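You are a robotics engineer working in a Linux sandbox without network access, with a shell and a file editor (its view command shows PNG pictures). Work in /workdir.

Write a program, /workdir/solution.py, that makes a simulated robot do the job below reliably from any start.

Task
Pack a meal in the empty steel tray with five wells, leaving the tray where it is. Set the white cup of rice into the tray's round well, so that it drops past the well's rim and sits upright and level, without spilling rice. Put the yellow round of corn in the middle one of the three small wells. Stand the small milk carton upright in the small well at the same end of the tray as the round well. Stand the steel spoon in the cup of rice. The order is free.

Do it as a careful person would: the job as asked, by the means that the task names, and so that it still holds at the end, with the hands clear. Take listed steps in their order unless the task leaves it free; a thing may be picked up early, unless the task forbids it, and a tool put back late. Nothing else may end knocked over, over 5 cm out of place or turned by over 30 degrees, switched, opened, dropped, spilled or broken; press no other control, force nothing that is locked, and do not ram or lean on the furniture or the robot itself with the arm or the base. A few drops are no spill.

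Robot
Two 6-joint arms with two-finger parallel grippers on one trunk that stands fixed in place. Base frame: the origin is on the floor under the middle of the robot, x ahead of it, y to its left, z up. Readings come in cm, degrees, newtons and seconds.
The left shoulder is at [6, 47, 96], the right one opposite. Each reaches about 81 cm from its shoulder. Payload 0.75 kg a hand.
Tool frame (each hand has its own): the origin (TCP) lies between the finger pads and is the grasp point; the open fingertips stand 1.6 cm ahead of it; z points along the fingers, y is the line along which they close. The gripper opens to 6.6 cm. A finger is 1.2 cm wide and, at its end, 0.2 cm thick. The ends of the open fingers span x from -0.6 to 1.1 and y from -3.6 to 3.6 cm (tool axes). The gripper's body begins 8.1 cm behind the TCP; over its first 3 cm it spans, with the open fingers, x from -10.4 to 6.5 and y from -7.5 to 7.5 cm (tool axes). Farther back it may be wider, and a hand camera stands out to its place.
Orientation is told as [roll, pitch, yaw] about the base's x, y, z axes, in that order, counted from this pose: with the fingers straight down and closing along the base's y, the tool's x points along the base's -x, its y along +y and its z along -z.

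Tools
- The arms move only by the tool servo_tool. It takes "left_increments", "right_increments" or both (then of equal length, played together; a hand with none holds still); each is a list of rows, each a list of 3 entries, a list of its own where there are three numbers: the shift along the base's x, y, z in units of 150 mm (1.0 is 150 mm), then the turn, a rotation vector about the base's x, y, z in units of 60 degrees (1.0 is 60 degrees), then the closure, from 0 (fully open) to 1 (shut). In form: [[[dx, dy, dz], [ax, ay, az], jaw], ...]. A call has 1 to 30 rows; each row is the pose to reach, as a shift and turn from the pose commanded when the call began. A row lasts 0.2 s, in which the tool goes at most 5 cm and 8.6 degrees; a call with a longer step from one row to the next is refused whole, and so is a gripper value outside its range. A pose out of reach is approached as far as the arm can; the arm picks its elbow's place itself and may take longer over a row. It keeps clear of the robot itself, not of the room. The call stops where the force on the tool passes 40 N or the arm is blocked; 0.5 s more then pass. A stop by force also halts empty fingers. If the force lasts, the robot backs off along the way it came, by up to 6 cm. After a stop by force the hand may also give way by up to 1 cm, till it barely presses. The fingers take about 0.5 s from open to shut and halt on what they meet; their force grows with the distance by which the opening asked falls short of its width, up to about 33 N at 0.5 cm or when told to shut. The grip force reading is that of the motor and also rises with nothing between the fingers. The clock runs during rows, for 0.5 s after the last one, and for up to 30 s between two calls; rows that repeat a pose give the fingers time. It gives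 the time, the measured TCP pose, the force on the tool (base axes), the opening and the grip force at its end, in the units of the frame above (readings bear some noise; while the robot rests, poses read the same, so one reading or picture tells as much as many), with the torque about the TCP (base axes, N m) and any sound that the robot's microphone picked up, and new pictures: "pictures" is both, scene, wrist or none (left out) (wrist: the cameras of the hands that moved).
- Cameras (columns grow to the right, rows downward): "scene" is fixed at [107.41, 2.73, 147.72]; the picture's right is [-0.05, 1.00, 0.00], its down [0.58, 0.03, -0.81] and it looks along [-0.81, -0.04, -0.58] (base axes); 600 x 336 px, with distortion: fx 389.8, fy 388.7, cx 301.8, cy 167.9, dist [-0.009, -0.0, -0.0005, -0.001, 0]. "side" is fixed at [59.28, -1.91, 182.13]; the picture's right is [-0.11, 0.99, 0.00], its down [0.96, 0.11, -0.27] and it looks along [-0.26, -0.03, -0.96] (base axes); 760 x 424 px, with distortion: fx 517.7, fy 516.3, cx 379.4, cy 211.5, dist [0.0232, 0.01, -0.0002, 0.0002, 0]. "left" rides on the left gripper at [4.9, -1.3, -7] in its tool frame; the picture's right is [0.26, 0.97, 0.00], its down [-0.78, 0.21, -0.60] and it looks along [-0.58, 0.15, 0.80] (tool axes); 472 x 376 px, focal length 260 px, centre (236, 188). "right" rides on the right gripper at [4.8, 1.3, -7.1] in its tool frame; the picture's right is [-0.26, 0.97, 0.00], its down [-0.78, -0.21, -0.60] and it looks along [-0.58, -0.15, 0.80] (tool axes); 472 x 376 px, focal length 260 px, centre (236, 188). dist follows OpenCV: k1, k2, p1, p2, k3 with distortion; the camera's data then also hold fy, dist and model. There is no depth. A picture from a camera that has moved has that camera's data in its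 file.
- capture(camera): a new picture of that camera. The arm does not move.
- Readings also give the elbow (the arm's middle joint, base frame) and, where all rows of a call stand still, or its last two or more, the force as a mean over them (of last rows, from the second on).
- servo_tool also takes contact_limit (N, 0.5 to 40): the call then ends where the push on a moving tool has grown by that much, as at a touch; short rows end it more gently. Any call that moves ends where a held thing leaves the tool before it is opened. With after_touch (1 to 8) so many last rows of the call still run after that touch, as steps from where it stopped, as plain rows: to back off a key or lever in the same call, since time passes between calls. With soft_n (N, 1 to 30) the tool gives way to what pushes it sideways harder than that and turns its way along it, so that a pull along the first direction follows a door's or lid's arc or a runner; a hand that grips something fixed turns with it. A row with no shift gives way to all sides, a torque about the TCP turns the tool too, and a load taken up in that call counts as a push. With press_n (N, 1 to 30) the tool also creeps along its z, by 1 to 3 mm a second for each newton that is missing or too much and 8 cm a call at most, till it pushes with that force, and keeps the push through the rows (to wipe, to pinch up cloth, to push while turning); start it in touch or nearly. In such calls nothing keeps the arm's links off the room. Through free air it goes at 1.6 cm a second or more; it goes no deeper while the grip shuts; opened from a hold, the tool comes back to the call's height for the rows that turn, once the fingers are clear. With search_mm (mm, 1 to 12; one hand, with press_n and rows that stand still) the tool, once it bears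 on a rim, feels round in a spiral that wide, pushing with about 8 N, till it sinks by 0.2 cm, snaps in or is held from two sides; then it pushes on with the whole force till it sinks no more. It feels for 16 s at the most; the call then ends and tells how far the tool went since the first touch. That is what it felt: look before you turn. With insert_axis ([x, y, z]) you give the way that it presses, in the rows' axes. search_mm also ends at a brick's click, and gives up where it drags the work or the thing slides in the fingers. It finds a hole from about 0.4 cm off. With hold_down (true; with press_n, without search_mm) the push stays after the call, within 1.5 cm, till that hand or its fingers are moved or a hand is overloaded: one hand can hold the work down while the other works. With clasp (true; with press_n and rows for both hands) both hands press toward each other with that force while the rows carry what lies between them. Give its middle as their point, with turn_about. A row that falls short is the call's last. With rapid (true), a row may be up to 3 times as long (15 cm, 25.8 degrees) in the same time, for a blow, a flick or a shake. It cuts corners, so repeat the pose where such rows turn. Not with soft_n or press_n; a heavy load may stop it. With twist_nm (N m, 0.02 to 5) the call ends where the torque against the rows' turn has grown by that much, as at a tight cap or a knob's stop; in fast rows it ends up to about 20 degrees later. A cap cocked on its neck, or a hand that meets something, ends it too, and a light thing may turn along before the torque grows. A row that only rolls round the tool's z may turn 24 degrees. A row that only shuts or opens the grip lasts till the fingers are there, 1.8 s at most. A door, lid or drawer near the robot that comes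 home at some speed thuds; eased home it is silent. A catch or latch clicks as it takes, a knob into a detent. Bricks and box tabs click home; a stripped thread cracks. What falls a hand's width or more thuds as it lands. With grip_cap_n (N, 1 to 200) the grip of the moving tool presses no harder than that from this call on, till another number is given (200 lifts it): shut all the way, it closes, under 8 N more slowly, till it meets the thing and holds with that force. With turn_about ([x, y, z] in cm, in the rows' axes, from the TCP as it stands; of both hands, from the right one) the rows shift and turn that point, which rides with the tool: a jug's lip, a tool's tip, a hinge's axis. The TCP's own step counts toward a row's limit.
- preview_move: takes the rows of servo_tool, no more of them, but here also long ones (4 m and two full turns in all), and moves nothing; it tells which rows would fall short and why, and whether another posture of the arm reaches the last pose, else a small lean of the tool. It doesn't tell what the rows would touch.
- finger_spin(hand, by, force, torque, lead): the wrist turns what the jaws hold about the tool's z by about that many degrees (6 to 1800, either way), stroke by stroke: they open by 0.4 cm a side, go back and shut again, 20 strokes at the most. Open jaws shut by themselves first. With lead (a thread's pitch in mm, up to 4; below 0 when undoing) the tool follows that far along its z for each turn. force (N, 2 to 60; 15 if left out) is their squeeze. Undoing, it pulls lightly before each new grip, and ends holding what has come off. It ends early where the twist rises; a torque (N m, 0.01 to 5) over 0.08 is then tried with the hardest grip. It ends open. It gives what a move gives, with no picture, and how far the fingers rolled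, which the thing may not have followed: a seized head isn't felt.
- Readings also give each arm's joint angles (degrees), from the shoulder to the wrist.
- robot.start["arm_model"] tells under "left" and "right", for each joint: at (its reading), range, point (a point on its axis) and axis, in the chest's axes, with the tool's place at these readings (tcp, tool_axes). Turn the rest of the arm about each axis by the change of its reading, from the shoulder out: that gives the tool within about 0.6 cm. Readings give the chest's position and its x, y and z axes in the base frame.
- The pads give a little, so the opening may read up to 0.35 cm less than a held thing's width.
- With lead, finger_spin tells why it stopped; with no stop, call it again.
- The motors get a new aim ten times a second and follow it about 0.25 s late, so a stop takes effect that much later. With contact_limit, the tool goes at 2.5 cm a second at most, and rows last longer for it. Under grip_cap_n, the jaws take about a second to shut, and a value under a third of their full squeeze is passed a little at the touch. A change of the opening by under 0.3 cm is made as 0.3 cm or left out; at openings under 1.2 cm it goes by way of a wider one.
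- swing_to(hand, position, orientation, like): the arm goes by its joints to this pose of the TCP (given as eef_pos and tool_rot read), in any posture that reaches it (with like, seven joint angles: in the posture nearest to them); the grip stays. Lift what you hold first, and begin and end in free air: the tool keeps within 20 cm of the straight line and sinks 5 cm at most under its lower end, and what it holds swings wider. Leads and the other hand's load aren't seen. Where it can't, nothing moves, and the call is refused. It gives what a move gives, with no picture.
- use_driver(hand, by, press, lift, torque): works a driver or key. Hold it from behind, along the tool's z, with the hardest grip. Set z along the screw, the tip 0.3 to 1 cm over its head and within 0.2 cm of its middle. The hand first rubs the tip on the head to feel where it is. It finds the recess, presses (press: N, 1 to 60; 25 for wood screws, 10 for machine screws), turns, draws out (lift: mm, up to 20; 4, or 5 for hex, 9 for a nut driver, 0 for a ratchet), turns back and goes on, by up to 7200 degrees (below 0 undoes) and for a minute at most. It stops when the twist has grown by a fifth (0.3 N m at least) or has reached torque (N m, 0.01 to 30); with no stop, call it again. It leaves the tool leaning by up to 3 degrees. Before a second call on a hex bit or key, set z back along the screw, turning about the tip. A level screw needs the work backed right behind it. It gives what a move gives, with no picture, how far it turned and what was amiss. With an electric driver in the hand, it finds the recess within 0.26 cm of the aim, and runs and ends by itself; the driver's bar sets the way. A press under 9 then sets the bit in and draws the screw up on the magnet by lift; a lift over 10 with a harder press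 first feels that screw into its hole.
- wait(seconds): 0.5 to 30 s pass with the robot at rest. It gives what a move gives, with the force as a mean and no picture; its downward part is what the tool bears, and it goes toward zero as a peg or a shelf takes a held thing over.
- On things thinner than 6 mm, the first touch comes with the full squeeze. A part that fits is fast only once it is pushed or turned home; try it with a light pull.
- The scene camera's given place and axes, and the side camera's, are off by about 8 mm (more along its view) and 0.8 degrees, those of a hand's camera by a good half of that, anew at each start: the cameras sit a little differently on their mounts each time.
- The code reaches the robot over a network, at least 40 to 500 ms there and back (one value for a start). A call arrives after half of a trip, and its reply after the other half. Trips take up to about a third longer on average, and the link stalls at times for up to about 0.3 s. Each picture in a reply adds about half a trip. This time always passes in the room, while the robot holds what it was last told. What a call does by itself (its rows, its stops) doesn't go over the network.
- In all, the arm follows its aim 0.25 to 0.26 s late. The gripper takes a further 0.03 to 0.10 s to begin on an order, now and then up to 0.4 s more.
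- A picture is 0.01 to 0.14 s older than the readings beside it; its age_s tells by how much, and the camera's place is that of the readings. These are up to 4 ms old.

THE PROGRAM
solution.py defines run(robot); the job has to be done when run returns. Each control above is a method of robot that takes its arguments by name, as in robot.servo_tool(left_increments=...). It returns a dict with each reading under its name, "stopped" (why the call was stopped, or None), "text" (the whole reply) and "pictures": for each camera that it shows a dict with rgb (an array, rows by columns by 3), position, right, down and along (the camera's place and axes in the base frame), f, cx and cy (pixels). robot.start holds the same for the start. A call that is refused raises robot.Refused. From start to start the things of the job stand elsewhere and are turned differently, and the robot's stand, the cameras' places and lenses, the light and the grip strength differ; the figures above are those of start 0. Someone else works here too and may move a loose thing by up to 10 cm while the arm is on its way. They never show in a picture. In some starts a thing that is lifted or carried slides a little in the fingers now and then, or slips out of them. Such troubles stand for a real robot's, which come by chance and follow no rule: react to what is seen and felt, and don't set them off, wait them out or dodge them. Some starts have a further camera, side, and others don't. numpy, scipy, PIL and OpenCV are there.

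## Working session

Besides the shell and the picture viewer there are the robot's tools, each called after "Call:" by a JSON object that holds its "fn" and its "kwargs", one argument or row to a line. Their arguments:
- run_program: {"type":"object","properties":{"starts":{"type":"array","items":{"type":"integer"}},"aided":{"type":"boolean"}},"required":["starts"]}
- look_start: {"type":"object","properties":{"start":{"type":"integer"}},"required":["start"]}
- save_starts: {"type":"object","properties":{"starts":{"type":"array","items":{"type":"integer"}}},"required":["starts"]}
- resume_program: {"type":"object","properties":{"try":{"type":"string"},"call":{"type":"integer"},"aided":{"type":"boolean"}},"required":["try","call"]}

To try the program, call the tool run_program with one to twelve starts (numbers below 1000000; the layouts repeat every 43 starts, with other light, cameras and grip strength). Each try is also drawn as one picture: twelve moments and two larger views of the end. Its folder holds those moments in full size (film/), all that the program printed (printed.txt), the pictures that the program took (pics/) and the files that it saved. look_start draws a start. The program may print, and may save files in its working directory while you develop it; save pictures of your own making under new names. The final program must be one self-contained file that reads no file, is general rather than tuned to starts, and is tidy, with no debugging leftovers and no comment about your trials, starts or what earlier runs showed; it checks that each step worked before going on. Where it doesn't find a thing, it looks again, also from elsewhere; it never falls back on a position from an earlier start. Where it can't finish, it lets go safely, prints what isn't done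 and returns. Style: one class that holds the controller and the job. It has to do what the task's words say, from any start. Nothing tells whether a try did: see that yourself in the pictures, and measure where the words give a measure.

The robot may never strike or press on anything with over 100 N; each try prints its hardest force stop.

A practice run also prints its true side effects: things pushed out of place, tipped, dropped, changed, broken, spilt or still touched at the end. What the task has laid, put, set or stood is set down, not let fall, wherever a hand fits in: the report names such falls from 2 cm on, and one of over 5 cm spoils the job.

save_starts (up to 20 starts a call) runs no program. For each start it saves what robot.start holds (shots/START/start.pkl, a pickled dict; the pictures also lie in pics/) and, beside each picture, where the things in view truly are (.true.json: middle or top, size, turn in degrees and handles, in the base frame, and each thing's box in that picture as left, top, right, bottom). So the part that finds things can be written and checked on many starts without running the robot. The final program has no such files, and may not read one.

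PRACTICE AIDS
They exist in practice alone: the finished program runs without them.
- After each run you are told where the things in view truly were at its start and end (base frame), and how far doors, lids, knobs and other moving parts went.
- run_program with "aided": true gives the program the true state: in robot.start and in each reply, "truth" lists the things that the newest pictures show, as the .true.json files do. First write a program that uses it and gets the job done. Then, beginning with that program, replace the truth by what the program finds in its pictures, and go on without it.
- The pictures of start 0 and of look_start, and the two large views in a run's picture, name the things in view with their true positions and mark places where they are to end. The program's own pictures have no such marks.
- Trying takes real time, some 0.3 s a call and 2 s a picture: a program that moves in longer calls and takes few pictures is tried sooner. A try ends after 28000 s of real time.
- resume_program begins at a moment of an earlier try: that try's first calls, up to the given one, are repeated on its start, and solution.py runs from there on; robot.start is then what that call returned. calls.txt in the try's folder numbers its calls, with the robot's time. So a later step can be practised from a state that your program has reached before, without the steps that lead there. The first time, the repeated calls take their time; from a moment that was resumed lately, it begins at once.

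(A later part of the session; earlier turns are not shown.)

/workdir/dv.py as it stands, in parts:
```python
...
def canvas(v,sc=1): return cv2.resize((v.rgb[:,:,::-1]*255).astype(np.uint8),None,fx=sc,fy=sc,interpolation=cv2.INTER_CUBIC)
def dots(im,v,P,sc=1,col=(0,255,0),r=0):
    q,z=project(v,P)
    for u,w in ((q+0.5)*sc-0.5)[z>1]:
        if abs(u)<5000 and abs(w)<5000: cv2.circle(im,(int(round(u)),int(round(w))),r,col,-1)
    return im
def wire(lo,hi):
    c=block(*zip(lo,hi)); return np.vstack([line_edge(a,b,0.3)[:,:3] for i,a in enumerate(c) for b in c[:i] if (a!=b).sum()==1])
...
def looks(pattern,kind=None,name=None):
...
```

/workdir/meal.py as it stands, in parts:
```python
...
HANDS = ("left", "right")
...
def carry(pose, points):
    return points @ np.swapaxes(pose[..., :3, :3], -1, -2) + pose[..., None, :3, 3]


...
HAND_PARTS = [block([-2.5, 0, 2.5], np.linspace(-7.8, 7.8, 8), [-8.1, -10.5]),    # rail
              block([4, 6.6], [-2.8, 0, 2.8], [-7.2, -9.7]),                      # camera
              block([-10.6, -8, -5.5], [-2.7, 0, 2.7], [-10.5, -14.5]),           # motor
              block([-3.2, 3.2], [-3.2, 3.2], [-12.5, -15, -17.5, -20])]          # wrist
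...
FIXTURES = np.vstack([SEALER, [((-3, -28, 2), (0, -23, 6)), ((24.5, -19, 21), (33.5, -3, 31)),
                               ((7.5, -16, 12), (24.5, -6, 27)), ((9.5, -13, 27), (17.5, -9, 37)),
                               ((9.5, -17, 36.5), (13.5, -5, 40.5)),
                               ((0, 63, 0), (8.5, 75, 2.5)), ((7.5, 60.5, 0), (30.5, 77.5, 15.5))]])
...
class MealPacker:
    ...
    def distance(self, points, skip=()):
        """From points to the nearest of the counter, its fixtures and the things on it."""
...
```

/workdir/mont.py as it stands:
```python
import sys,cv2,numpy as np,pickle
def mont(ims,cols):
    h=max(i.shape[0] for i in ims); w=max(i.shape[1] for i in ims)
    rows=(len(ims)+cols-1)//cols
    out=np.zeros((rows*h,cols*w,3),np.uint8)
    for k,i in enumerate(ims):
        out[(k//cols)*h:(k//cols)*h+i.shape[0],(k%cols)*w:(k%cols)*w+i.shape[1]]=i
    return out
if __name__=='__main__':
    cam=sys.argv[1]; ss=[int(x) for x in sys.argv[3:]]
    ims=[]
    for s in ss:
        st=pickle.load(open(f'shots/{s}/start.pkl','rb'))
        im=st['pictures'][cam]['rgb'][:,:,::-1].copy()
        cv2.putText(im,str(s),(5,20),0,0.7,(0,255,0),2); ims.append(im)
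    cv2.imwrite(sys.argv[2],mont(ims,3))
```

Call:
{"fn": "run_program", "kwargs": {
  "starts": [154,155,156,157,158,159,160,161,187,196,178,182]
}}

```text
start 154: the program ran to its end; ended at 343 s after 195 calls; force stops 0; side effects: none; picture: runs/031_start154/film.png
truly, at the start (base frame, cm): rice measuring cup middle [45.9, -39.9, 88.5], turned 9.0 degrees; left meal tray round well top [49.8, -18.9, 85.3], turned -101.0 degrees; corn round middle [52.3, 10.5, 86.8], turned 144.0 degrees; left meal tray middle small well top [60.2, -10.8, 85.3], turned -101.0 degrees; small plain milk carton middle [35.8, -1.6, 89.7], turned 117.0 degrees; left meal tray corner well top [51.0, -9.0, 85.3], turned -101.0 degrees; tasting spoon middle [32.3, -22.9, 85.2], turned 105.0 degrees; label printer start button middle [58.3, 40.0, 93.2], slid to -0.0 (shut 0.0, open 0.5); counter cloth middle [39.4, 31.8, 85.1], its own corners [[49.5, 25.9, 85.1], [49.4, 26.1, 85.3], [29.4, 26.4, 85.2], [29.5, 26.1, 85.1]], 52% lying open; cup sealer lever middle [65.2, -45.0, 110.3], turned to -0.0 degrees (shut 0.0, open 63.0); steel meal tray middle [59.1, -16.1, 87.3], turned -101.0 degrees; cup sealer switch middle [48.7, -59.5, 89.0], turned to 0.0 degrees (shut 0.0, open 90.0)
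truly, at the end (base frame, cm): rice measuring cup middle [49.7, -19.1, 88.9], turned 6.0 degrees; left meal tray round well top [49.8, -18.9, 85.3], turned -101.0 degrees; corn round middle [60.1, -10.9, 87.1], turned 129.0 degrees; left meal tray middle small well top [60.2, -10.8, 85.3], turned -101.0 degrees; small plain milk carton middle [51.0, -8.9, 90.1], turned 79.0 degrees; left meal tray corner well top [51.0, -9.0, 85.3], turned -101.0 degrees; tasting spoon middle [52.5, -22.7, 92.8], turned 122.0 degrees; counter cloth middle [39.4, 31.8, 85.1], its own corners [[49.5, 25.9, 85.1], [49.4, 26.1, 85.3], [29.4, 26.4, 85.2], [29.5, 26.1, 85.1]], 52% lying open; label printer start button middle [58.3, 40.0, 93.2], slid to -0.0 (shut 0.0, open 0.5); cup sealer lever middle [65.2, -45.0, 110.3], turned to -0.0 degrees (shut 0.0, open 63.0); cup sealer switch middle [48.7, -59.5, 89.0], turned to 0.0 degrees (shut 0.0, open 90.0); steel meal tray middle [59.1, -16.1, 87.3], turned -101.0 degrees
truly, parts that move: label printer start button slides from 0 (shut) to 5 (open) mm: -0 at the start, -0 to -0 on the way, -0 at the end; cup sealer lever turns from 0 (shut) to 63 (open) degrees: -0 at the start, -0 to -0 on the way, -0 at the end; cup sealer switch turns from 0 (shut) to 90 (open) degrees: 0 at the start, 0 to 0 on the way, 0 at the end; packing counter third column first drawer slides from 0 (shut) to 432 (open) mm: 0 at the start, 0 to 0 on the way, 0 at the end; sealing film roll turns from 0 (shut) to 360 (open) degrees: 0 at the start, 0 to 0 on the way, 0 at the end; packing counter third column second drawer slides from 0 (shut) to 432 (open) mm: 0 at the start, 0 to 0 on the way, 0 at the end

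start 155: the program ran to its end; ended at 378 s after 166 calls; force stops 0; side effects: none; picture: runs/031_start155/film.png
truly, at the start (base frame, cm): rice measuring cup middle [46.1, -24.9, 88.5], turned 95.0 degrees; left meal tray round well top [50.8, -9.3, 85.3], turned -91.0 degrees; corn round middle [45.3, 21.2, 86.8], turned -168.0 degrees; left meal tray middle small well top [59.6, 0.5, 85.3], turned -91.0 degrees; small plain milk carton middle [36.8, 7.8, 89.7], turned -21.0 degrees; left meal tray corner well top [50.3, 0.7, 85.3], turned -91.0 degrees; tasting spoon middle [33.1, -5.6, 85.2], turned 76.0 degrees; cup sealer switch middle [48.7, -54.5, 89.0], turned to 0.0 degrees (shut 0.0, open 90.0); counter cloth middle [39.4, 36.8, 85.1], its own corners [[49.5, 30.9, 85.1], [49.4, 31.1, 85.3], [29.4, 31.4, 85.2], [29.5, 31.1, 85.1]], 52% lying open; steel meal tray middle [59.5, -4.9, 87.3], turned -91.0 degrees
truly, at the end (base frame, cm): rice measuring cup middle [50.8, -8.6, 88.9], turned 93.0 degrees; left meal tray round well top [50.6, -8.8, 85.3], turned -91.0 degrees; corn round middle [59.4, 0.8, 87.1], turned -130.0 degrees; left meal tray middle small well top [59.4, 1.0, 85.3], turned -91.0 degrees; small plain milk carton middle [50.5, 1.3, 90.1], turned -1.0 degrees; left meal tray corner well top [50.1, 1.2, 85.3], turned -91.0 degrees; tasting spoon middle [47.1, -6.9, 93.2], turned -25.0 degrees; counter cloth middle [39.4, 36.8, 85.1], its own corners [[49.5, 30.9, 85.1], [49.4, 31.1, 85.3], [29.4, 31.4, 85.2], [29.5, 31.1, 85.1]], 52% lying open; cup sealer switch middle [48.7, -54.5, 89.0], turned to 0.0 degrees (shut 0.0, open 90.0); cup sealer lever middle [65.2, -40.0, 110.3], turned to -0.0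 degrees (shut 0.0, open 63.0); label printer start button middle [58.3, 45.0, 93.2], slid to -0.0 (shut 0.0, open 0.5)
truly, parts that move: cup sealer switch turns from 0 (shut) to 90 (open) degrees: 0 at the start, 0 to 0 on the way, 0 at the end; cup sealer lever turns from 0 (shut) to 63 (open) degrees: -0 at the start, -0 to -0 on the way, -0 at the end; label printer start button slides from 0 (shut) to 5 (open) mm: -0 at the start, -0 to -0 on the way, -0 at the end; packing counter third column first drawer slides from 0 (shut) to 432 (open) mm: 0 at the start, 0 to 0 on the way, 0 at the end; sealing film roll turns from 0 (shut) to 360 (open) degrees: 0 at the start, 0 to 0 on the way, 0 at the end

start 156: the program ran to its end; ended at 342 s after 165 calls; force stops 0; side effects: none; picture: runs/031_start156/film.png
truly, at the start (base frame, cm): rice measuring cup middle [47.4, -13.8, 88.5], turned -108.0 degrees; left meal tray round well top [41.6, 6.4, 85.3], turned -93.0 degrees; corn round middle [42.6, 26.7, 86.8], turned 145.0 degrees; left meal tray middle small well top [50.7, 15.9, 85.3], turned -93.0 degrees; small plain milk carton middle [31.0, 19.2, 89.7], turned -7.0 degrees; left meal tray corner well top [41.4, 16.4, 85.3], turned -93.0 degrees; tasting spoon middle [31.1, -0.4, 85.2], turned 90.0 degrees; counter cloth middle [39.4, 36.8, 85.1], its own corners [[49.5, 30.9, 85.1], [49.4, 31.1, 85.3], [29.4, 31.4, 85.2], [29.5, 31.1, 85.1]], 52% lying open; steel meal tray middle [50.4, 10.5, 87.3], turned -93.0 degrees; label printer start button middle [58.3, 45.0, 93.2], slid to -0.0 (shut 0.0, open 0.5)
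truly, at the end (base frame, cm): rice measuring cup middle [42.0, 6.4, 88.9], turned -112.0 degrees; left meal tray round well top [41.6, 6.4, 85.3], turned -93.0 degrees; corn round middle [50.6, 15.7, 87.1], turned 143.0 degrees; left meal tray middle small well top [50.7, 15.9, 85.3], turned -93.0 degrees; small plain milk carton middle [41.6, 16.3, 90.1], turned -3.0 degrees; left meal tray corner well top [41.4, 16.4, 85.3], turned -93.0 degrees; tasting spoon middle [38.0, 6.2, 93.1], turned -2.0 degrees; counter cloth middle [39.4, 36.8, 85.1], its own corners [[49.5, 30.9, 85.1], [49.4, 31.1, 85.3], [29.4, 31.4, 85.2], [29.5, 31.1, 85.1]], 52% lying open; cup sealer lever middle [65.2, -40.0, 110.3], turned to -0.0 degrees (shut 0.0, open 63.0); cup sealer switch middle [48.7, -54.5, 89.0], turned to 0.0 degrees (shut 0.0, open 90.0); label printer start button middle [58.3, 45.0, 93.2], slid to -0.0 (shut 0.0, open 0.5); steel meal tray middle [50.4, 10.5, 87.3], turned -93.0 degrees
truly, parts that move: label printer start button slides from 0 (shut) to 5 (open) mm: -0 at the start, -0 to -0 on the way, -0 at the end; cup sealer lever turns from 0 (shut) to 63 (open) degrees: -0 at the start, -0 to -0 on the way, -0 at the end; cup sealer switch turns from 0 (shut) to 90 (open) degrees: 0 at the start, 0 to 0 on the way, 0 at the end; packing counter third column first drawer slides from 0 (shut) to 432 (open) mm: 0 at the start, 0 to 0 on the way, 0 at the end; sealing film roll turns from 0 (shut) to 360 (open) degrees: 0 at the start, 0 to 0 on the way, 0 at the end

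start 157: the program ran to its end; ended at 340 s after 164 calls; force stops 0; side effects: none; picture: runs/031_start157/film.png
truly, at the start (base frame, cm): rice measuring cup middle [58.5, -21.8, 88.5], turned -5.0 degrees; left meal tray round well top [53.4, -4.0, 85.3], turned -90.0 degrees; corn round middle [53.6, 17.8, 86.8], turned -175.0 degrees; left meal tray middle small well top [62.0, 5.9, 85.3], turned -90.0 degrees; small plain milk carton middle [43.3, 15.8, 89.7], turned 162.0 degrees; left meal tray corner well top [52.7, 6.0, 85.3], turned -90.0 degrees; tasting spoon middle [37.9, -10.1, 85.2], turned -83.0 degrees; cup sealer switch middle [53.7, -59.5, 89.0], turned to 0.0 degrees (shut 0.0, open 90.0); counter cloth middle [44.4, 31.9, 85.1], its own corners [[54.5, 25.9, 85.1], [54.4, 26.1, 85.3], [34.4, 26.4, 85.2], [34.4, 26.1, 85.1]], 52% lying open; steel meal tray middle [62.0, 0.5, 87.3], turned -90.0 degrees
truly, at the end (base frame, cm): rice measuring cup middle [53.8, -3.9, 88.9], turned -4.0 degrees; left meal tray round well top [53.5, -3.9, 85.3], turned -90.0 degrees; corn round middle [62.2, 6.0, 87.1], turned -142.0 degrees; left meal tray middle small well top [62.2, 6.1, 85.3], turned -90.0 degrees; small plain milk carton middle [53.2, 6.0, 90.1], turned -179.0 degrees; left meal tray corner well top [52.9, 6.1, 85.3], turned -90.0 degrees; tasting spoon middle [49.9, -3.2, 93.3], turned -12.0 degrees; counter cloth middle [44.4, 31.9, 85.1], its own corners [[54.5, 25.9, 85.1], [54.4, 26.1, 85.3], [34.4, 26.4, 85.2], [34.4, 26.1, 85.1]], 52% lying open; label printer start button middle [63.3, 40.0, 93.2], slid to -0.0 (shut 0.0, open 0.5)
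truly, parts that move: cup sealer switch turns from 0 (shut) to 90 (open) degrees: 0 at the start, 0 to 0 on the way, 0 at the end; label printer start button slides from 0 (shut) to 5 (open) mm: -0 at the start, -0 to -0 on the way, -0 at the end; packing counter third column first drawer slides from 0 (shut) to 432 (open) mm: 0 at the start, 0 to 0 on the way, 0 at the end; cup sealer lever turns from 0 (shut) to 63 (open) degrees: -0 at the start, -0 to -0 on the way, -0 at the end; sealing film roll turns from 0 (shut) to 360 (open) degrees: 0 at the start, 0 to 0 on the way, 0 at the end

start 158: the program ran to its end; ended at 358 s after 198 calls; force stops 0; side effects: none; picture: runs/031_start158/film.png
truly, at the start (base frame, cm): rice measuring cup middle [38.7, -20.1, 88.5], turned -175.0 degrees; left meal tray round well top [52.9, 16.7, 85.3], turned -179.0 degrees; corn round middle [49.7, 29.8, 86.8], turned -82.0 degrees; left meal tray middle small well top [63.0, 8.3, 85.3], turned -179.0 degrees; small plain milk carton middle [39.0, 21.2, 89.7], turned 90.0 degrees; left meal tray corner well top [62.8, 17.6, 85.3], turned -179.0 degrees; tasting spoon middle [32.3, 0.6, 85.2], turned -76.0 degrees; counter cloth middle [39.4, 41.8, 85.1], its own corners [[49.5, 35.9, 85.1], [49.4, 36.1, 85.3], [29.4, 36.4, 85.2], [29.5, 36.1, 85.1]], 52% lying open; steel meal tray middle [57.6, 8.2, 87.3], turned -179.0 degrees
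truly, at the end (base frame, cm): rice measuring cup middle [52.9, 16.8, 88.9], turned 140.0 degrees; left meal tray round well top [52.9, 16.7, 85.3], turned -179.0 degrees; corn round middle [63.0, 8.3, 87.1], turned -55.0 degrees; left meal tray middle small well top [63.0, 8.3, 85.3], turned -179.0 degrees; small plain milk carton middle [64.2, 17.5, 90.1], turned 90.0 degrees; left meal tray corner well top [62.8, 17.6, 85.3], turned -179.0 degrees; tasting spoon middle [56.4, 19.6, 93.0], turned -141.0 degrees; counter cloth middle [39.4, 41.8, 85.1], its own corners [[49.5, 35.9, 85.1], [49.4, 36.1, 85.3], [29.4, 36.4, 85.2], [29.5, 36.1, 85.1]], 52% lying open; cup sealer switch middle [48.7, -49.5, 89.0], turned to 0.0 degrees (shut 0.0, open 90.0); cup sealer lever middle [65.2, -35.0, 110.3], turned to -0.0 degrees (shut 0.0, open 63.0); label printer start button middle [58.3, 50.0, 93.2], slid to -0.0 (shut 0.0, open 0.5)
truly, parts that move: cup sealer switch turns from 0 (shut) to 90 (open) degrees: 0 at the start, 0 to 0 on the way, 0 at the end; cup sealer lever turns from 0 (shut) to 63 (open) degrees: -0 at the start, -0 to -0 on the way, -0 at the end; label printer start button slides from 0 (shut) to 5 (open) mm: -0 at the start, -0 to -0 on the way, -0 at the end; packing counter third column first drawer slides from 0 (shut) to 432 (open) mm: 0 at the start, 0 to 0 on the way, 0 at the end; sealing film roll turns from 0 (shut) to 360 (open) degrees: 0 at the start, 0 to 0 on the way, 0 at the end

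start 159: the program ran to its end; ended at 369 s after 199 calls; force stops 0; side effects: none; picture: runs/031_start159/film.png
truly, at the start (base frame, cm): rice measuring cup middle [43.9, -18.9, 88.5], turned -156.0 degrees; left meal tray round well top [60.7, 15.2, 85.3], turned 98.0 degrees; corn round middle [34.6, 27.7, 86.8], turned -29.0 degrees; left meal tray middle small well top [53.6, 4.1, 85.3], turned 98.0 degrees; small plain milk carton middle [32.1, 18.8, 89.7], turned 159.0 degrees; left meal tray corner well top [62.8, 5.4, 85.3], turned 98.0 degrees; tasting spoon middle [32.3, 2.6, 85.2], turned -93.0 degrees; steel meal tray middle [52.8, 9.4, 87.3], turned 98.0 degrees; counter cloth middle [39.4, 41.8, 85.1], its own corners [[49.5, 35.9, 85.1], [49.4, 36.1, 85.3], [29.4, 36.4, 85.2], [29.5, 36.1, 85.1]], 52% lying open
truly, at the end (base frame, cm): rice measuring cup middle [60.9, 15.3, 88.9], turned -151.0 degrees; left meal tray round well top [60.7, 15.2, 85.3], turned 98.0 degrees; corn round middle [53.8, 4.1, 87.1], turned 25.0 degrees; left meal tray middle small well top [53.6, 4.0, 85.3], turned 98.0 degrees; small plain milk carton middle [62.9, 5.1, 90.1], turned -142.0 degrees; left meal tray corner well top [62.8, 5.4, 85.3], turned 98.0 degrees; tasting spoon middle [65.5, 15.1, 93.1], turned 177.0 degrees; counter cloth middle [39.4, 41.8, 85.1], its own corners [[49.5, 35.9, 85.1], [49.4, 36.1, 85.3], [29.4, 36.4, 85.2], [29.5, 36.1, 85.1]], 52% lying open; cup sealer switch middle [48.7, -49.5, 89.0], turned to 0.0 degrees (shut 0.0, open 90.0); cup sealer lever middle [65.2, -35.0, 110.3], turned to -0.0 degrees (shut 0.0, open 63.0); label printer start button middle [58.3, 50.0, 93.2], slid to -0.0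 (shut 0.0, open 0.5); steel meal tray middle [52.8, 9.4, 87.3], turned 98.0 degrees
truly, parts that move: label printer start button slides from 0 (shut) to 5 (open) mm: -0 at the start, -0 to -0 on the way, -0 at the end; cup sealer lever turns from 0 (shut) to 63 (open) degrees: -0 at the start, -0 to -0 on the way, -0 at the end; cup sealer switch turns from 0 (shut) to 90 (open) degrees: 0 at the start, 0 to 0 on the way, 0 at the end; packing counter third column first drawer slides from 0 (shut) to 432 (open) mm: 0 at the start, 0 to 0 on the way, 0 at the end; sealing film roll turns from 0 (shut) to 360 (open) degrees: 0 at the start, 0 to 0 on the way, 0 at the end

start 160: the program ran to its end; ended at 343 s after 171 calls; force stops 0; side effects: none; picture: runs/031_start160/film.png
truly, at the start (base frame, cm): rice measuring cup middle [50.9, -28.9, 88.5], turned 145.0 degrees; left meal tray round well top [45.0, -3.5, 85.3], turned -107.0 degrees; corn round middle [40.8, 19.8, 86.8], turned 131.0 degrees; left meal tray middle small well top [56.2, 3.6, 85.3], turned -107.0 degrees; small plain milk carton middle [32.2, 13.0, 89.7], turned 106.0 degrees; left meal tray corner well top [47.3, 6.3, 85.3], turned -107.0 degrees; tasting spoon middle [33.2, -3.5, 85.2], turned -94.0 degrees; counter cloth middle [39.4, 31.8, 85.1], its own corners [[49.5, 25.9, 85.1], [49.4, 26.1, 85.3], [29.4, 26.4, 85.2], [29.5, 26.1, 85.1]], 52% lying open; steel meal tray middle [54.6, -1.6, 87.3], turned -107.0 degrees; cup sealer lever middle [65.2, -45.0, 110.3], turned to -0.0 degrees (shut 0.0, open 63.0)
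truly, at the end (base frame, cm): rice measuring cup middle [45.5, -3.3, 88.9], turned 158.0 degrees; left meal tray round well top [45.3, -3.3, 85.3], turned -107.0 degrees; corn round middle [56.7, 3.5, 87.1], turned 160.0 degrees; left meal tray middle small well top [56.4, 3.7, 85.3], turned -107.0 degrees; small plain milk carton middle [47.6, 6.4, 90.1], turned 74.0 degrees; left meal tray corner well top [47.6, 6.5, 85.3], turned -107.0 degrees; tasting spoon middle [41.6, -3.4, 93.0], turned 2.0 degrees; counter cloth middle [39.4, 31.8, 85.1], its own corners [[49.5, 25.9, 85.1], [49.4, 26.1, 85.3], [29.4, 26.4, 85.2], [29.5, 26.1, 85.1]], 52% lying open; label printer start button middle [58.3, 40.0, 93.2], slid to -0.0 (shut 0.0, open 0.5); cup sealer lever middle [65.2, -45.0, 110.3], turned to -0.0 degrees (shut 0.0, open 63.0); cup sealer switch middle [48.7, -59.5, 89.0], turned to 0.0 degrees (shut 0.0, open 90.0)
truly, parts that move: cup sealer lever turns from 0 (shut) to 63 (open) degrees: -0 at the start, -0 to -0 on the way, -0 at the end; label printer start button slides from 0 (shut) to 5 (open) mm: -0 at the start, -0 to -0 on the way, -0 at the end; cup sealer switch turns from 0 (shut) to 90 (open) degrees: 0 at the start, 0 to 0 on the way, 0 at the end; packing counter third column first drawer slides from 0 (shut) to 432 (open) mm: 0 at the start, 0 to 0 on the way, 0 at the end; sealing film roll turns from 0 (shut) to 360 (open) degrees: 0 at the start, 0 to 0 on the way, 0 at the end

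start 161: the program ran to its end; ended at 356 s after 184 calls; force stops 1, the hardest at 52 N; side effects: none; picture: runs/031_start161/film.png
truly, at the start (base frame, cm): rice measuring cup middle [39.7, -28.2, 88.5], turned -18.0 degrees; left meal tray round well top [59.6, -11.3, 85.3], turned -2.0 degrees; corn round middle [53.2, 19.3, 86.8], turned 11.0 degrees; left meal tray middle small well top [49.9, -2.4, 85.3], turned -2.0 degrees; small plain milk carton middle [39.2, 9.2, 89.7], turned 24.0 degrees; left meal tray corner well top [49.6, -11.7, 85.3], turned -2.0 degrees; tasting spoon middle [34.4, -11.2, 85.2], turned -74.0 degrees; counter cloth middle [39.4, 26.8, 85.1], its own corners [[49.5, 20.9, 85.1], [49.4, 21.1, 85.3], [29.4, 21.4, 85.2], [29.5, 21.1, 85.1]], 52% lying open; steel meal tray middle [55.3, -2.6, 87.3], turned -2.0 degrees
truly, at the end (base frame, cm): rice measuring cup middle [60.0, -11.2, 88.9], turned -16.0 degrees; left meal tray round well top [59.7, -11.3, 85.3], turned -2.0 degrees; corn round middle [50.1, -2.4, 87.1], turned -23.0 degrees; left meal tray middle small well top [50.0, -2.4, 85.3], turned -2.0 degrees; small plain milk carton middle [50.3, -11.6, 90.1], turned -5.0 degrees; left meal tray corner well top [49.7, -11.7, 85.3], turned -2.0 degrees; tasting spoon middle [62.2, -7.6, 92.4], turned -121.0 degrees; counter cloth middle [39.4, 26.8, 85.1], its own corners [[49.5, 20.9, 85.1], [49.4, 21.1, 85.3], [29.4, 21.4, 85.2], [29.5, 21.1, 85.1]], 52% lying open; label printer start button middle [58.3, 35.0, 93.2], slid to -0.0 (shut 0.0, open 0.5); cup sealer lever middle [65.2, -50.0, 110.3], turned to -0.0 degrees (shut 0.0, open 63.0)
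truly, parts that move: cup sealer lever turns from 0 (shut) to 63 (open) degrees: -0 at the start, -0 to -0 on the way, -0 at the end; label printer start button slides from 0 (shut) to 5 (open) mm: -0 at the start, -0 to -0 on the way, -0 at the end; packing counter third column first drawer slides from 0 (shut) to 432 (open) mm: 0 at the start, 0 to 0 on the way, 0 at the end; sealing film roll turns from 0 (shut) to 360 (open) degrees: 0 at the start, 0 to 0 on the way, 0 at the end; cup sealer switch turns from 0 (shut) to 90 (open) degrees: 0 at the start, 0 to 0 on the way, 0 at the end

start 187: the program ran to its end; ended at 404 s after 197 calls; force stops 0; side effects: none; picture: runs/031_start187/film.png
truly, at the start (base frame, cm): rice measuring cup middle [39.7, -38.6, 88.5], turned -143.0 degrees; left meal tray round well top [60.2, -21.7, 85.3], turned -60.0 degrees; corn round middle [47.0, 14.2, 86.8], turned -9.0 degrees; left meal tray middle small well top [62.6, -8.7, 85.3], turned -60.0 degrees; small plain milk carton middle [40.3, 4.1, 89.7], turned -148.0 degrees; left meal tray corner well top [54.5, -13.4, 85.3], turned -60.0 degrees; tasting spoon middle [36.7, -9.4, 85.2], turned -83.0 degrees; counter cloth middle [44.4, 26.8, 85.1], its own corners [[54.5, 20.9, 85.1], [54.4, 21.1, 85.3], [34.4, 21.4, 85.2], [34.5, 21.1, 85.1]], 52% lying open; cup sealer lever middle [70.2, -50.0, 110.3], turned to -0.0 degrees (shut 0.0, open 63.0); cup sealer switch middle [53.7, -64.5, 89.0], turned to 0.0 degrees (shut 0.0, open 90.0); steel meal tray middle [65.3, -13.4, 87.3], turned -60.0 degrees
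truly, at the end (base frame, cm): rice measuring cup middle [60.9, -20.8, 88.9], turned -114.0 degrees; left meal tray round well top [60.5, -21.1, 85.3], turned -60.0 degrees; corn round middle [63.1, -7.9, 87.1], turned -42.0 degrees; left meal tray middle small well top [62.9, -8.1, 85.3], turned -60.0 degrees; small plain milk carton middle [54.8, -12.8, 90.1], turned -151.0 degrees; left meal tray corner well top [54.9, -12.8, 85.3], turned -60.0 degrees; tasting spoon middle [62.7, -16.6, 93.1], turned -119.0 degrees; counter cloth middle [44.4, 26.8, 85.1], its own corners [[54.5, 20.9, 85.1], [54.4, 21.1, 85.3], [34.4, 21.4, 85.2], [34.5, 21.1, 85.1]], 52% lying open; label printer start button middle [63.3, 35.0, 93.2], slid to -0.0 (shut 0.0, open 0.5)
truly, parts that move: cup sealer lever turns from 0 (shut) to 63 (open) degrees: -0 at the start, -0 to -0 on the way, -0 at the end; cup sealer switch turns from 0 (shut) to 90 (open) degrees: 0 at the start, 0 to 0 on the way, 0 at the end; label printer start button slides from 0 (shut) to 5 (open) mm: -0 at the start, -0 to -0 on the way, -0 at the end; packing counter third column first drawer slides from 0 (shut) to 432 (open) mm: 0 at the start, 0 to 0 on the way, 0 at the end; sealing film roll turns from 0 (shut) to 360 (open) degrees: 0 at the start, 0 to 0 on the way, 0 at the end

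start 196: the program ran to its end; ended at 449 s after 198 calls; force stops 0; side effects: none; picture: runs/031_start196/film.png
truly, at the start (base frame, cm): rice measuring cup middle [40.4, -28.4, 88.5], turned 174.0 degrees; left meal tray round well top [63.7, -12.7, 85.3], turned -8.0 degrees; corn round middle [50.5, 21.4, 86.8], turned -65.0 degrees; left meal tray middle small well top [55.1, -2.7, 85.3], turned -8.0 degrees; small plain milk carton middle [39.7, 15.5, 89.7], turned -59.0 degrees; left meal tray corner well top [53.7, -11.9, 85.3], turned -8.0 degrees; tasting spoon middle [39.5, -11.2, 85.2], turned 75.0 degrees; counter cloth middle [39.4, 31.8, 85.1], its own corners [[49.5, 25.9, 85.1], [49.4, 26.1, 85.3], [29.4, 26.4, 85.2], [29.5, 26.1, 85.1]], 52% lying open; steel meal tray middle [60.4, -3.5, 87.3], turned -8.0 degrees; cup sealer lever middle [65.2, -45.0, 110.3], turned to -0.0 degrees (shut 0.0, open 63.0)
truly, at the end (base frame, cm): rice measuring cup middle [64.3, -12.4, 88.9], turned -150.0 degrees; left meal tray round well top [64.1, -12.5, 85.3], turned -7.0 degrees; corn round middle [55.4, -2.5, 87.1], turned -81.0 degrees; left meal tray middle small well top [55.3, -2.6, 85.3], turned -7.0 degrees; small plain milk carton middle [54.8, -11.8, 90.1], turned -97.0 degrees; left meal tray corner well top [54.0, -11.9, 85.3], turned -7.0 degrees; tasting spoon middle [62.6, -16.1, 93.4], turned 66.0 degrees; counter cloth middle [39.4, 31.8, 85.1], its own corners [[49.5, 25.9, 85.1], [49.4, 26.1, 85.3], [29.4, 26.4, 85.2], [29.5, 26.1, 85.1]], 52% lying open; label printer start button middle [58.3, 40.0, 93.2], slid to -0.0 (shut 0.0, open 0.5); cup sealer lever middle [65.2, -45.0, 110.3], turned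 to -0.0 degrees (shut 0.0, open 63.0); cup sealer switch middle [48.7, -59.5, 89.0], turned to 0.0 degrees (shut 0.0, open 90.0)
truly, parts that move: cup sealer lever turns from 0 (shut) to 63 (open) degrees: -0 at the start, -0 to -0 on the way, -0 at the end; label printer start button slides from 0 (shut) to 5 (open) mm: -0 at the start, -0 to -0 on the way, -0 at the end; cup sealer switch turns from 0 (shut) to 90 (open) degrees: 0 at the start, 0 to 0 on the way, 0 at the end; packing counter third column first drawer slides from 0 (shut) to 432 (open) mm: 0 at the start, 0 to 0 on the way, 0 at the end; sealing film roll turns from 0 (shut) to 360 (open) degrees: 0 at the start, 0 to 0 on the way, 0 at the end

start 178: the program ran to its end; ended at 385 s after 177 calls; force stops 2, the hardest at 40 N; side effects: none; picture: runs/031_start178/film.png
truly, at the start (base frame, cm): rice measuring cup middle [49.4, -26.8, 88.5], turned 173.0 degrees; left meal tray round well top [64.0, -6.6, 85.3], turned -31.0 degrees; corn round middle [53.3, 26.4, 86.8], turned 23.0 degrees; left meal tray middle small well top [60.0, 5.9, 85.3], turned -31.0 degrees; small plain milk carton middle [40.5, 20.6, 89.7], turned -4.0 degrees; left meal tray corner well top [55.1, -2.0, 85.3], turned -31.0 degrees; tasting spoon middle [37.2, -1.4, 85.2], turned 96.0 degrees; counter cloth middle [44.4, 36.8, 85.1], its own corners [[54.5, 30.9, 85.1], [54.4, 31.1, 85.3], [34.4, 31.4, 85.2], [34.5, 31.1, 85.1]], 52% lying open; steel meal tray middle [64.6, 3.1, 87.3], turned -31.0 degrees
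truly, at the end (base frame, cm): rice measuring cup middle [63.6, -7.0, 88.9], turned 152.0 degrees; left meal tray round well top [63.9, -6.9, 85.3], turned -32.0 degrees; corn round middle [60.2, 5.5, 87.1], turned 64.0 degrees; left meal tray middle small well top [59.9, 5.7, 85.3], turned -32.0 degrees; small plain milk carton middle [55.4, -2.6, 90.1], turned -32.0 degrees; left meal tray corner well top [55.0, -2.2, 85.3], turned -32.0 degrees; tasting spoon middle [62.3, -10.7, 93.1], turned 69.0 degrees; counter cloth middle [44.4, 36.8, 85.1], its own corners [[54.5, 30.9, 85.1], [54.4, 31.1, 85.3], [34.4, 31.4, 85.2], [34.5, 31.1, 85.1]], 52% lying open; cup sealer switch middle [53.7, -54.5, 89.0], turned to 0.0 degrees (shut 0.0, open 90.0); label printer start button middle [63.3, 45.0, 93.2], slid to -0.0 (shut 0.0, open 0.5)
truly, parts that move: label printer start button slides from 0 (shut) to 5 (open) mm: -0 at the start, -0 to -0 on the way, -0 at the end; cup sealer switch turns from 0 (shut) to 90 (open) degrees: 0 at the start, 0 to 0 on the way, 0 at the end; cup sealer lever turns from 0 (shut) to 63 (open) degrees: -0 at the start, -0 to -0 on the way, -0 at the end; packing counter third column first drawer slides from 0 (shut) to 432 (open) mm: 0 at the start, 0 to 0 on the way, 0 at the end; packing counter third column second drawer slides from 0 (shut) to 432 (open) mm: 0 at the start, 0 to 0 on the way, 0 at the end

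start 182: the program ran to its end; ended at 430 s after 209 calls; force stops 0; side effects: none; picture: runs/031_start182/film.png
truly, at the start (base frame, cm): rice measuring cup middle [38.1, -36.9, 88.5], turned 154.0 degrees; left meal tray round well top [69.6, -13.1, 85.3], turned 80.0 degrees; corn round middle [54.7, 13.7, 86.8], turned -76.0 degrees; left meal tray middle small well top [59.4, -21.5, 85.3], turned 80.0 degrees; small plain milk carton middle [36.7, 4.1, 89.7], turned -66.0 degrees; left meal tray corner well top [68.6, -23.1, 85.3], turned 80.0 degrees; tasting spoon middle [35.1, -12.4, 85.2], turned -85.0 degrees; steel meal tray middle [60.3, -16.2, 87.3], turned 80.0 degrees; cup sealer lever middle [65.2, -45.0, 110.3], turned to -0.0 degrees (shut 0.0, open 63.0); counter cloth middle [39.4, 31.8, 85.1], its own corners [[49.5, 25.9, 85.1], [49.4, 26.1, 85.3], [29.4, 26.4, 85.2], [29.5, 26.1, 85.1]], 52% lying open; cup sealer switch middle [48.7, -59.5, 89.0], turned to 0.0 degrees (shut 0.0, open 90.0)
truly, at the end (base frame, cm): rice measuring cup middle [69.1, -13.2, 88.9], turned 166.0 degrees; left meal tray round well top [69.4, -13.3, 85.3], turned 80.0 degrees; corn round middle [59.6, -21.7, 87.1], turned -145.0 degrees; left meal tray middle small well top [59.2, -21.7, 85.3], turned 80.0 degrees; small plain milk carton middle [68.5, -23.2, 90.1], turned -94.0 degrees; tasting spoon middle [65.2, -12.3, 93.6], turned -17.0 degrees; counter cloth middle [39.4, 31.8, 85.1], its own corners [[49.5, 25.9, 85.1], [49.4, 26.1, 85.3], [29.4, 26.4, 85.2], [29.5, 26.1, 85.1]], 52% lying open; label printer start button middle [58.3, 40.0, 93.2], slid to -0.0 (shut 0.0, open 0.5); cup sealer lever middle [65.2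, -45.0, 110.3], turned to -0.0 degrees (shut 0.0, open 63.0); cup sealer switch middle [48.7, -59.5, 89.0], turned to 0.0 degrees (shut 0.0, open 90.0)
truly, parts that move: cup sealer lever turns from 0 (shut) to 63 (open) degrees: -0 at the start, -0 to -0 on the way, -0 at the end; cup sealer switch turns from 0 (shut) to 90 (open) degrees: 0 at the start, 0 to 0 on the way, 0 at the end; label printer start button slides from 0 (shut) to 5 (open) mm: -0 at the start, -0 to -0 on the way, -0 at the end; packing counter third column first drawer slides from 0 (shut) to 432 (open) mm: 0 at the start, 0 to 0 on the way, 0 at the end; sealing film roll turns from 0 (shut) to 360 (open) degrees: 0 at the start, 0 to 0 on the way, 0 at the end
```

```bash
cd /workdir; python rep.py runs/031* 2>&1 | cut -c1-230; for r in runs/031*; do echo -n "$r  "; grep -E "believe spoon" $r/out.txt | tail -1 | tr '\n' ' '; grep -E "at put spoon" $r/out.txt | tail -1; done; cat calls.py
```

```text
== 031_start154  minlik 0.45 The meal is packed. cpu 62 t 342.9
== 031_start155  minlik 0.36 The meal is packed. cpu 55 t 377.9
   [76 t178] load cup [ 45.59 -26.02  95.01] y-1 t12 0.65 [ 0.07  1.23  0.84 -9.86 -1.56  1.16] 1.43
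== 031_start156  minlik 0.42 The meal is packed. cpu 56 t 341.5
== 031_start157  minlik 0.46 The meal is packed. cpu 54 t 340.3
== 031_start158  minlik 0.33 The meal is packed. cpu 61 t 357.9
   [74 t150] load cup [ 38.47 -20.4   94.55] y-2 t11 0.61 [-0.18 -1.    1.37  5.15  5.08  3.97] 1.54
== 031_start159  minlik 0.4 The meal is packed. cpu 67 t 368.9
== 031_start160  minlik 0.44 The meal is packed. cpu 49 t 342.6
== 031_start161  minlik 0.48 The meal is packed. cpu 55 t 355.9
   [36 t95] stop left stopped in row 2 (left hand): the force on the tool passed its limit at 52 N (the readings [18.1 25.9 92.2 42.4 47.2 96.4]
   Setback: the left arm stopped in row 2 (left hand): the force on the tool passed its limit at 52 N (the readings are from after the stop).
== 031_start178  minlik 0.5 The meal is packed. cpu 60 t 385.0
   [131 t279] stop left stopped in row 9 (left hand): the force on the tool passed its limit at 40 N (the readings [  47.3   43.    35.5  -10.9   65.  -135.9]
   [133 t287] stop left stopped in row 9 (left hand): the force on the tool passed its limit at 40 N (the readings [43.9 40.9 35.   0.  65.8 60.8]
== 031_start182  minlik 0.36 The meal is packed. cpu 71 t 429.9
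   [111 t234] load cup [ 38.76 -36.8   96.54] y-2 t11 0.67 [ 0.02 -0.48  0.6   3.65  8.65  5.35] 1.58
== 031_start187  minlik 0.4 The meal is packed. cpu 51 t 403.6
   [117 t242] at put cup [ 0.4   0.22  0.89  0.7  -1.71  0.13] 3.80
== 031_start196  minlik 0.44 The meal is packed. cpu 54 t 448.8
runs/031_start154  [194 t335] believe spoon [ 52.75 -22.61  93.02] y122 t58 0.89 [187 t326] at put spoon [-0.2   0.25 -0.68  0.36 -0.51 -0.16] 8.00
runs/031_start155  [164 t366] believe spoon [47.78 -7.4  92.69] y-21 t121 0.43 [156 t353] at put spoon [ 0.26  0.16  0.04 -0.08 -1.2  -0.03] 9.20
runs/031_start156  [163 t331] believe spoon [37.56  5.75 93.36] y-2 t116 0.53 [155 t319] at put spoon [ 0.1   0.02 -0.02 -0.13 -0.9   0.25] 9.40
runs/031_start157  [163 t332] believe spoon [49.99 -3.25 92.83] y-15 t115 0.63 [156 t320] at put spoon [ 0.22  0.01 -0.21  0.37 -0.54 -0.04] 7.50
runs/031_start158  [196 t349] believe spoon [55.92 19.43 92.91] y-142 t117 0.80 [189 t340] at put spoon [-0.34 -0.24 -0.27  0.19  0.15  0.  ] 7.00
runs/031_start159  [198 t360] believe spoon [66.06 14.93 92.96] y177 t67 0.81 [191 t350] at put spoon [-0.14 -0.03 -0.02  0.06 -0.28 -0.13] 5.20
runs/031_start160  [170 t334] believe spoon [40.7  -3.4  93.35] y0 t62 0.69 [163 t322] at put spoon [ 0.18 -0.05 -0.27  0.14 -0.68 -0.55] 8.10
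runs/031_start161  [183 t347] believe spoon [62.47 -6.73 92.71] y-120 t65 0.71 [176 t337] at put spoon [-0.08 -0.15 -0.56  0.26 -0.14 -0.13] 7.10
runs/031_start178  [176 t376] believe spoon [ 62.92 -11.24  93.11] y63 t68 0.74 [168 t363] at put spoon [ 0.29  0.1  -0.57  0.67  0.25 -0.04] 8.40
runs/031_start182  [207 t420] believe spoon [ 65.75 -12.27  93.36] y-14 t109 0.71 [199 t407] at put spoon [ 0.04  0.07  0.13 -0.63 -0.12  0.14] 8.20
runs/031_start187  [196 t395] believe spoon [ 62.96 -17.12  93.03] y-121 t63 0.62 [189 t385] at put spoon [-0.09 -0.17 -0.18  0.19 -0.18 -0.01] 4.20
runs/031_start196  [197 t439] believe spoon [ 62.67 -17.08  94.03] y58 t72 0.60 [189 t424] at put spoon [ 0.16  0.19 -0.38  0.89 -0.06 -0.45] 8.00
import sys,pickle,numpy as np
np.set_printoptions(precision=2,suppress=True,linewidth=200)
log=pickle.load(open(sys.argv[1]+'/log.pkl','rb')); a,b=int(sys.argv[2]),int(sys.argv[3])
for k in range(a,min(b+1,len(log))):
    n,kw,r=log[k]
    if n=='capture':
        tr={t['name'][:8]:(t.get('centre'),t.get('yaw'),t.get('tilt')) for t in r.get('truth') or [] if len(sys.argv)>4 and sys.argv[4] in t['name'] and 'centre' in t}
        print(k,'capture',kw['camera'],tr); continue
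    hs=[h for h in('left','right') if f'{h}_increments' in kw]
    for h in hs:
        rows=kw[f'{h}_increments']; e=rows[-1]
        print(k,h[0],len(rows),'cmd',np.array(e[0])*15,np.array(e[1])*60,round(e[2],2),'->',np.array(r[h+'_eef_pos']),np.array(r[h+'_tool_rot']),'F',np.array(r[h+'_force']),'w',r[h+'_grip_width'],r[h+'_grasp_force'],r['stopped'] or '',{k:v for k,v in r.items() if 'sound' in k} or '')
```

```bash
cd /workdir; head -24 runs/031_start161/out.txt | cut -c1-220; python calls.py runs/031_start161 29 42 | cut -c1-260; ls runs/031_start161/pics | head -60
```

```text
[26 t62] believe corn [53.1  20.   86.83] y-1 t0 0.65
[26 t62] believe cup [ 40.23 -27.72  88.51] y-0 t0 0.62
[26 t62] believe carton [39.19  9.55 89.81] y26 t0 0.59
[26 t62] believe spoon [ 34.68 -10.7   85.36] y-74 t0 0.55
[26 t62] plan corn left m1.00 pick[52.92 20.71 88.49] t40 put[50.28 -1.08 89.96] t40 e1.2 
[29 t85] rival corn [53.44 19.79 86.82] y0 t0 0.57
[29 t85] believe corn [53.42 19.9  87.06] y-1 t0 0.59
[33 t90] rival corn [53.49 19.84 86.84] y0 t0 0.59
[33 t90] believe corn [53.48 19.95 87.16] y-1 t0 0.64
[36 t95] stop left stopped in row 2 (left hand): the force on the tool passed its limit at 52 N (the readings [18.1 25.9 92.2 42.4 47.2 96.4]
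Setback: the left arm stopped in row 2 (left hand): the force on the tool passed its limit at 52 N (the readings are from after the stop).
[38 t99] plan corn left m0.98 pick[52.8  19.77 88.88] t35 put[49.6  -1.62 90.02] t35 e1.2 
[41 t111] rival corn [53.17 20.19 86.81] y-0 t0 0.60
[41 t111] believe corn [53.08 20.18 87.1 ] y-1 t0 0.60
[45 t116] rival corn [53.37 20.22 86.82] y0 t0 0.61
[45 t116] believe corn [53.3  20.23 87.03] y-1 t0 0.61
[50 t124] at grip corn [ 0.24 -0.12  0.12 -0.43 -0.34  0.29]
[51 t127] shut corn 4.62 6.00
[55 t129] load corn [52.91 19.96 93.28] y-2 t5 0.65 [-0.01  0.02 -0.04  0.02 -1.44  0.01] 4.62
[59 t135] load corn [50.45 -1.83 95.65] y-36 t1 0.64 [-0.08  0.02  0.05 -0.02  0.61 -0.03] 4.62
[59 t135] put plan corn left m0.98 pick[49.95 -1.82 97.52] t37 put[49.89 -1.7  90.18] t36 e1.2 
[68 t148] at put corn [-0.03  0.04  0.02  0.08  0.13  0.07] -2.00
[75 t156] believe corn [50.36 -1.73 87.19] y-36 t0 0.64
[75 t156] plan cup right m1.00 pick[ 38.39 -31.89  91.53] t35 put[ 59.49 -14.98  91.82] t35 e0 
29 capture left {}
30 l 3 cmd [0. 0. 0.] [0. 0. 0.] 0.0 -> [50.5  26.45 95.68] [ -2.8  35.7 102.9] F [-2.6 -0.2  4.8] w 6.6 0.0  
31 l 8 cmd [ 1.66 -4.14 -4.97] [-1.11  0.11 -0.29] 0.0 -> [51.88 22.54 90.23] [ -1.9  36.1 103.5] F [-15.2   5.3   1.6] w 6.6 0.1  
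32 l 2 cmd [ 0.04 -0.29  0.54] [-0.57 -0.71 -0.7 ] 0.0 -> [52.13 22.12 90.68] [ -2.6  37.  102.6] F [-18.2   5.9  -0.2] w 6.6 0.0  
33 capture left {}
34 l 3 cmd [0. 0. 0.] [0. 0. 0.] 0.0 -> [52.12 22.09 90.71] [ -2.4  37.1 102.7] F [-16.4   5.8   0.6] w 6.6 0.0  
35 l 5 cmd [ 0.17 -1.06 -1.39] [ 0.42 -0.02 -0.22] 0.0 -> [52.15 21.52 90.27] [ -2.2  37.  102.9] F [-32.2  15.2   9.7] w 6.6 0.1  
36 l 2 cmd [ 0.12 -0.49 -0.94] [ 0.33 -0.25 -0.3 ] 0.0 -> [52.14 21.49 90.3 ] [ -2.1  37.  103.2] F [-4.4  2.6  3.8] w 6.6 0.0 stopped in row 2 (left hand): the force on the tool passed its limit at 52 N (the readings are from after the stop); the commanded po
37 l 9 cmd [ 0. -0.  9.] [-0. -0. -0.] 0.0 -> [52.35 21.39 97.64] [ -0.5  36.  104.1] F [-0.7 -0.8 -9.3] w 6.6 0.1  
38 l 3 cmd [0. 0. 0.] [0. 0. 0.] 0.0 -> [52.37 21.4  97.7 ] [ -0.6  36.1 104. ] F [ 0.7 -1.  -9.4] w 6.6 0.0  
39 l 25 cmd [-5.58 -0.67 -3.8 ] [  46.04  -55.51 -144.75] 0.0 -> [46.85 20.7  94.48] [  9.2 -10.3 -53.1] F [ 17.4 -11.8   0.1] w 6.6 0.1  
40 l 20 cmd [ 0.13 -4.52  1.85] [  60.71  -11.73 -103.77] 0.0 -> [47.07 16.26 97.39] [  -1.    38.4 -170.2] F [ 8.2 -9.3  4.1] w 6.6 0.0  
41 capture left {}
42 l 3 cmd [0. 0. 0.] [0. 0. 0.] 0.0 -> [47.04 16.26 97.36] [  -1.1   38.3 -170.3] F [ 7.  -6.9  3.6] w 6.6 0.0  
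000_left.json
000_left.png
000_right.json
000_right.png
000_scene.json
000_scene.png
000_side.json
000_side.png
006_scene.json
006_scene.png
007_side.json
007_side.png
008_left.json
008_left.png
009_right.json
009_right.png
012_left.json
012_left.png
014_left.json
014_left.png
017_left.json
017_left.png
019_left.json
019_left.png
024_right.json
024_right.png
026_right.json
026_right.png
029_right.json
029_right.png
031_right.json
031_right.png
037_left.json
037_left.png
042_left.json
042_left.png
052_left.json
052_left.png
057_left.json
057_left.png
067_scene.json
067_scene.png
068_side.json
068_side.png
069_left.json
069_left.png
071_scene.json
071_scene.png
072_side.json
072_side.png
073_left.json
073_left.png
089_left.json
089_left.png
090_scene.json
090_scene.png
091_side.json
091_side.png
095_right.json
095_right.png
```

```bash
cd /workdir; cat > t64.py <<'E'
from dv import *
import sys
L=[l for l in looks('031_start161','adjust') if l.k==33][0]
m=L.m; print('station',m.station, 'fixtures\n', FIXTURES[-2:]+m.station)
tool=L.tools['left']; print(tool)
for i,part in enumerate(HAND_PARTS):
    P=carry(tool,part); d=m.distance(P); print(i,d.min(),P[d.argmin()])
ims=[]
for r in looks('031_start161','search','corn'):
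    for v in r.views:
        if v.name in('scene','side') or v.name=='left':
            z=2 if v.name not in HANDS else 1.3
            im=canvas(v,z); im=(255*(im/255)**0.7).astype(np.uint8)
            for lo,hi in FIXTURES+m.station: dots(im,v,wire(lo,hi),z,(0,255,0))
            for part in HAND_PARTS: dots(im,v,carry(tool,part),z,(0,0,255),2)
            ims.append(im)
print([i.shape for i in ims])
a=ims[0][:,600:1200]; b=ims[1][100:772,700:1500]
cv2.imwrite('v/a.png',np.hstack([a,b]))
E
python t64.py
```

```text
station [ 54. -40.  85.] fixtures
 [[[ 54.   23.   85. ]
  [ 62.5  35.   87.5]]

 [[ 61.5  20.5  85. ]
  [ 84.5  37.5 100.5]]]
[[ 0.19 -0.97  0.16 52.83]
 [-0.74 -0.25 -0.62 22.99]
 [ 0.64 -0.   -0.76 91.72]
 [ 0.    0.    0.    1.  ]]
0 1.9362636830130384 [59.56 28.12 99.53]
1 5.949109663759632 [ 55.63  23.29 101.48]
2 6.604737214509434 [51.78 38.07 92.91]
3 7.522481354236894 [ 54.53  29.21 103.34]
[(672, 1200, 3), (848, 1520, 3), (489, 614, 3), (489, 614, 3), (489, 614, 3), (489, 614, 3), (489, 614, 3)]
```

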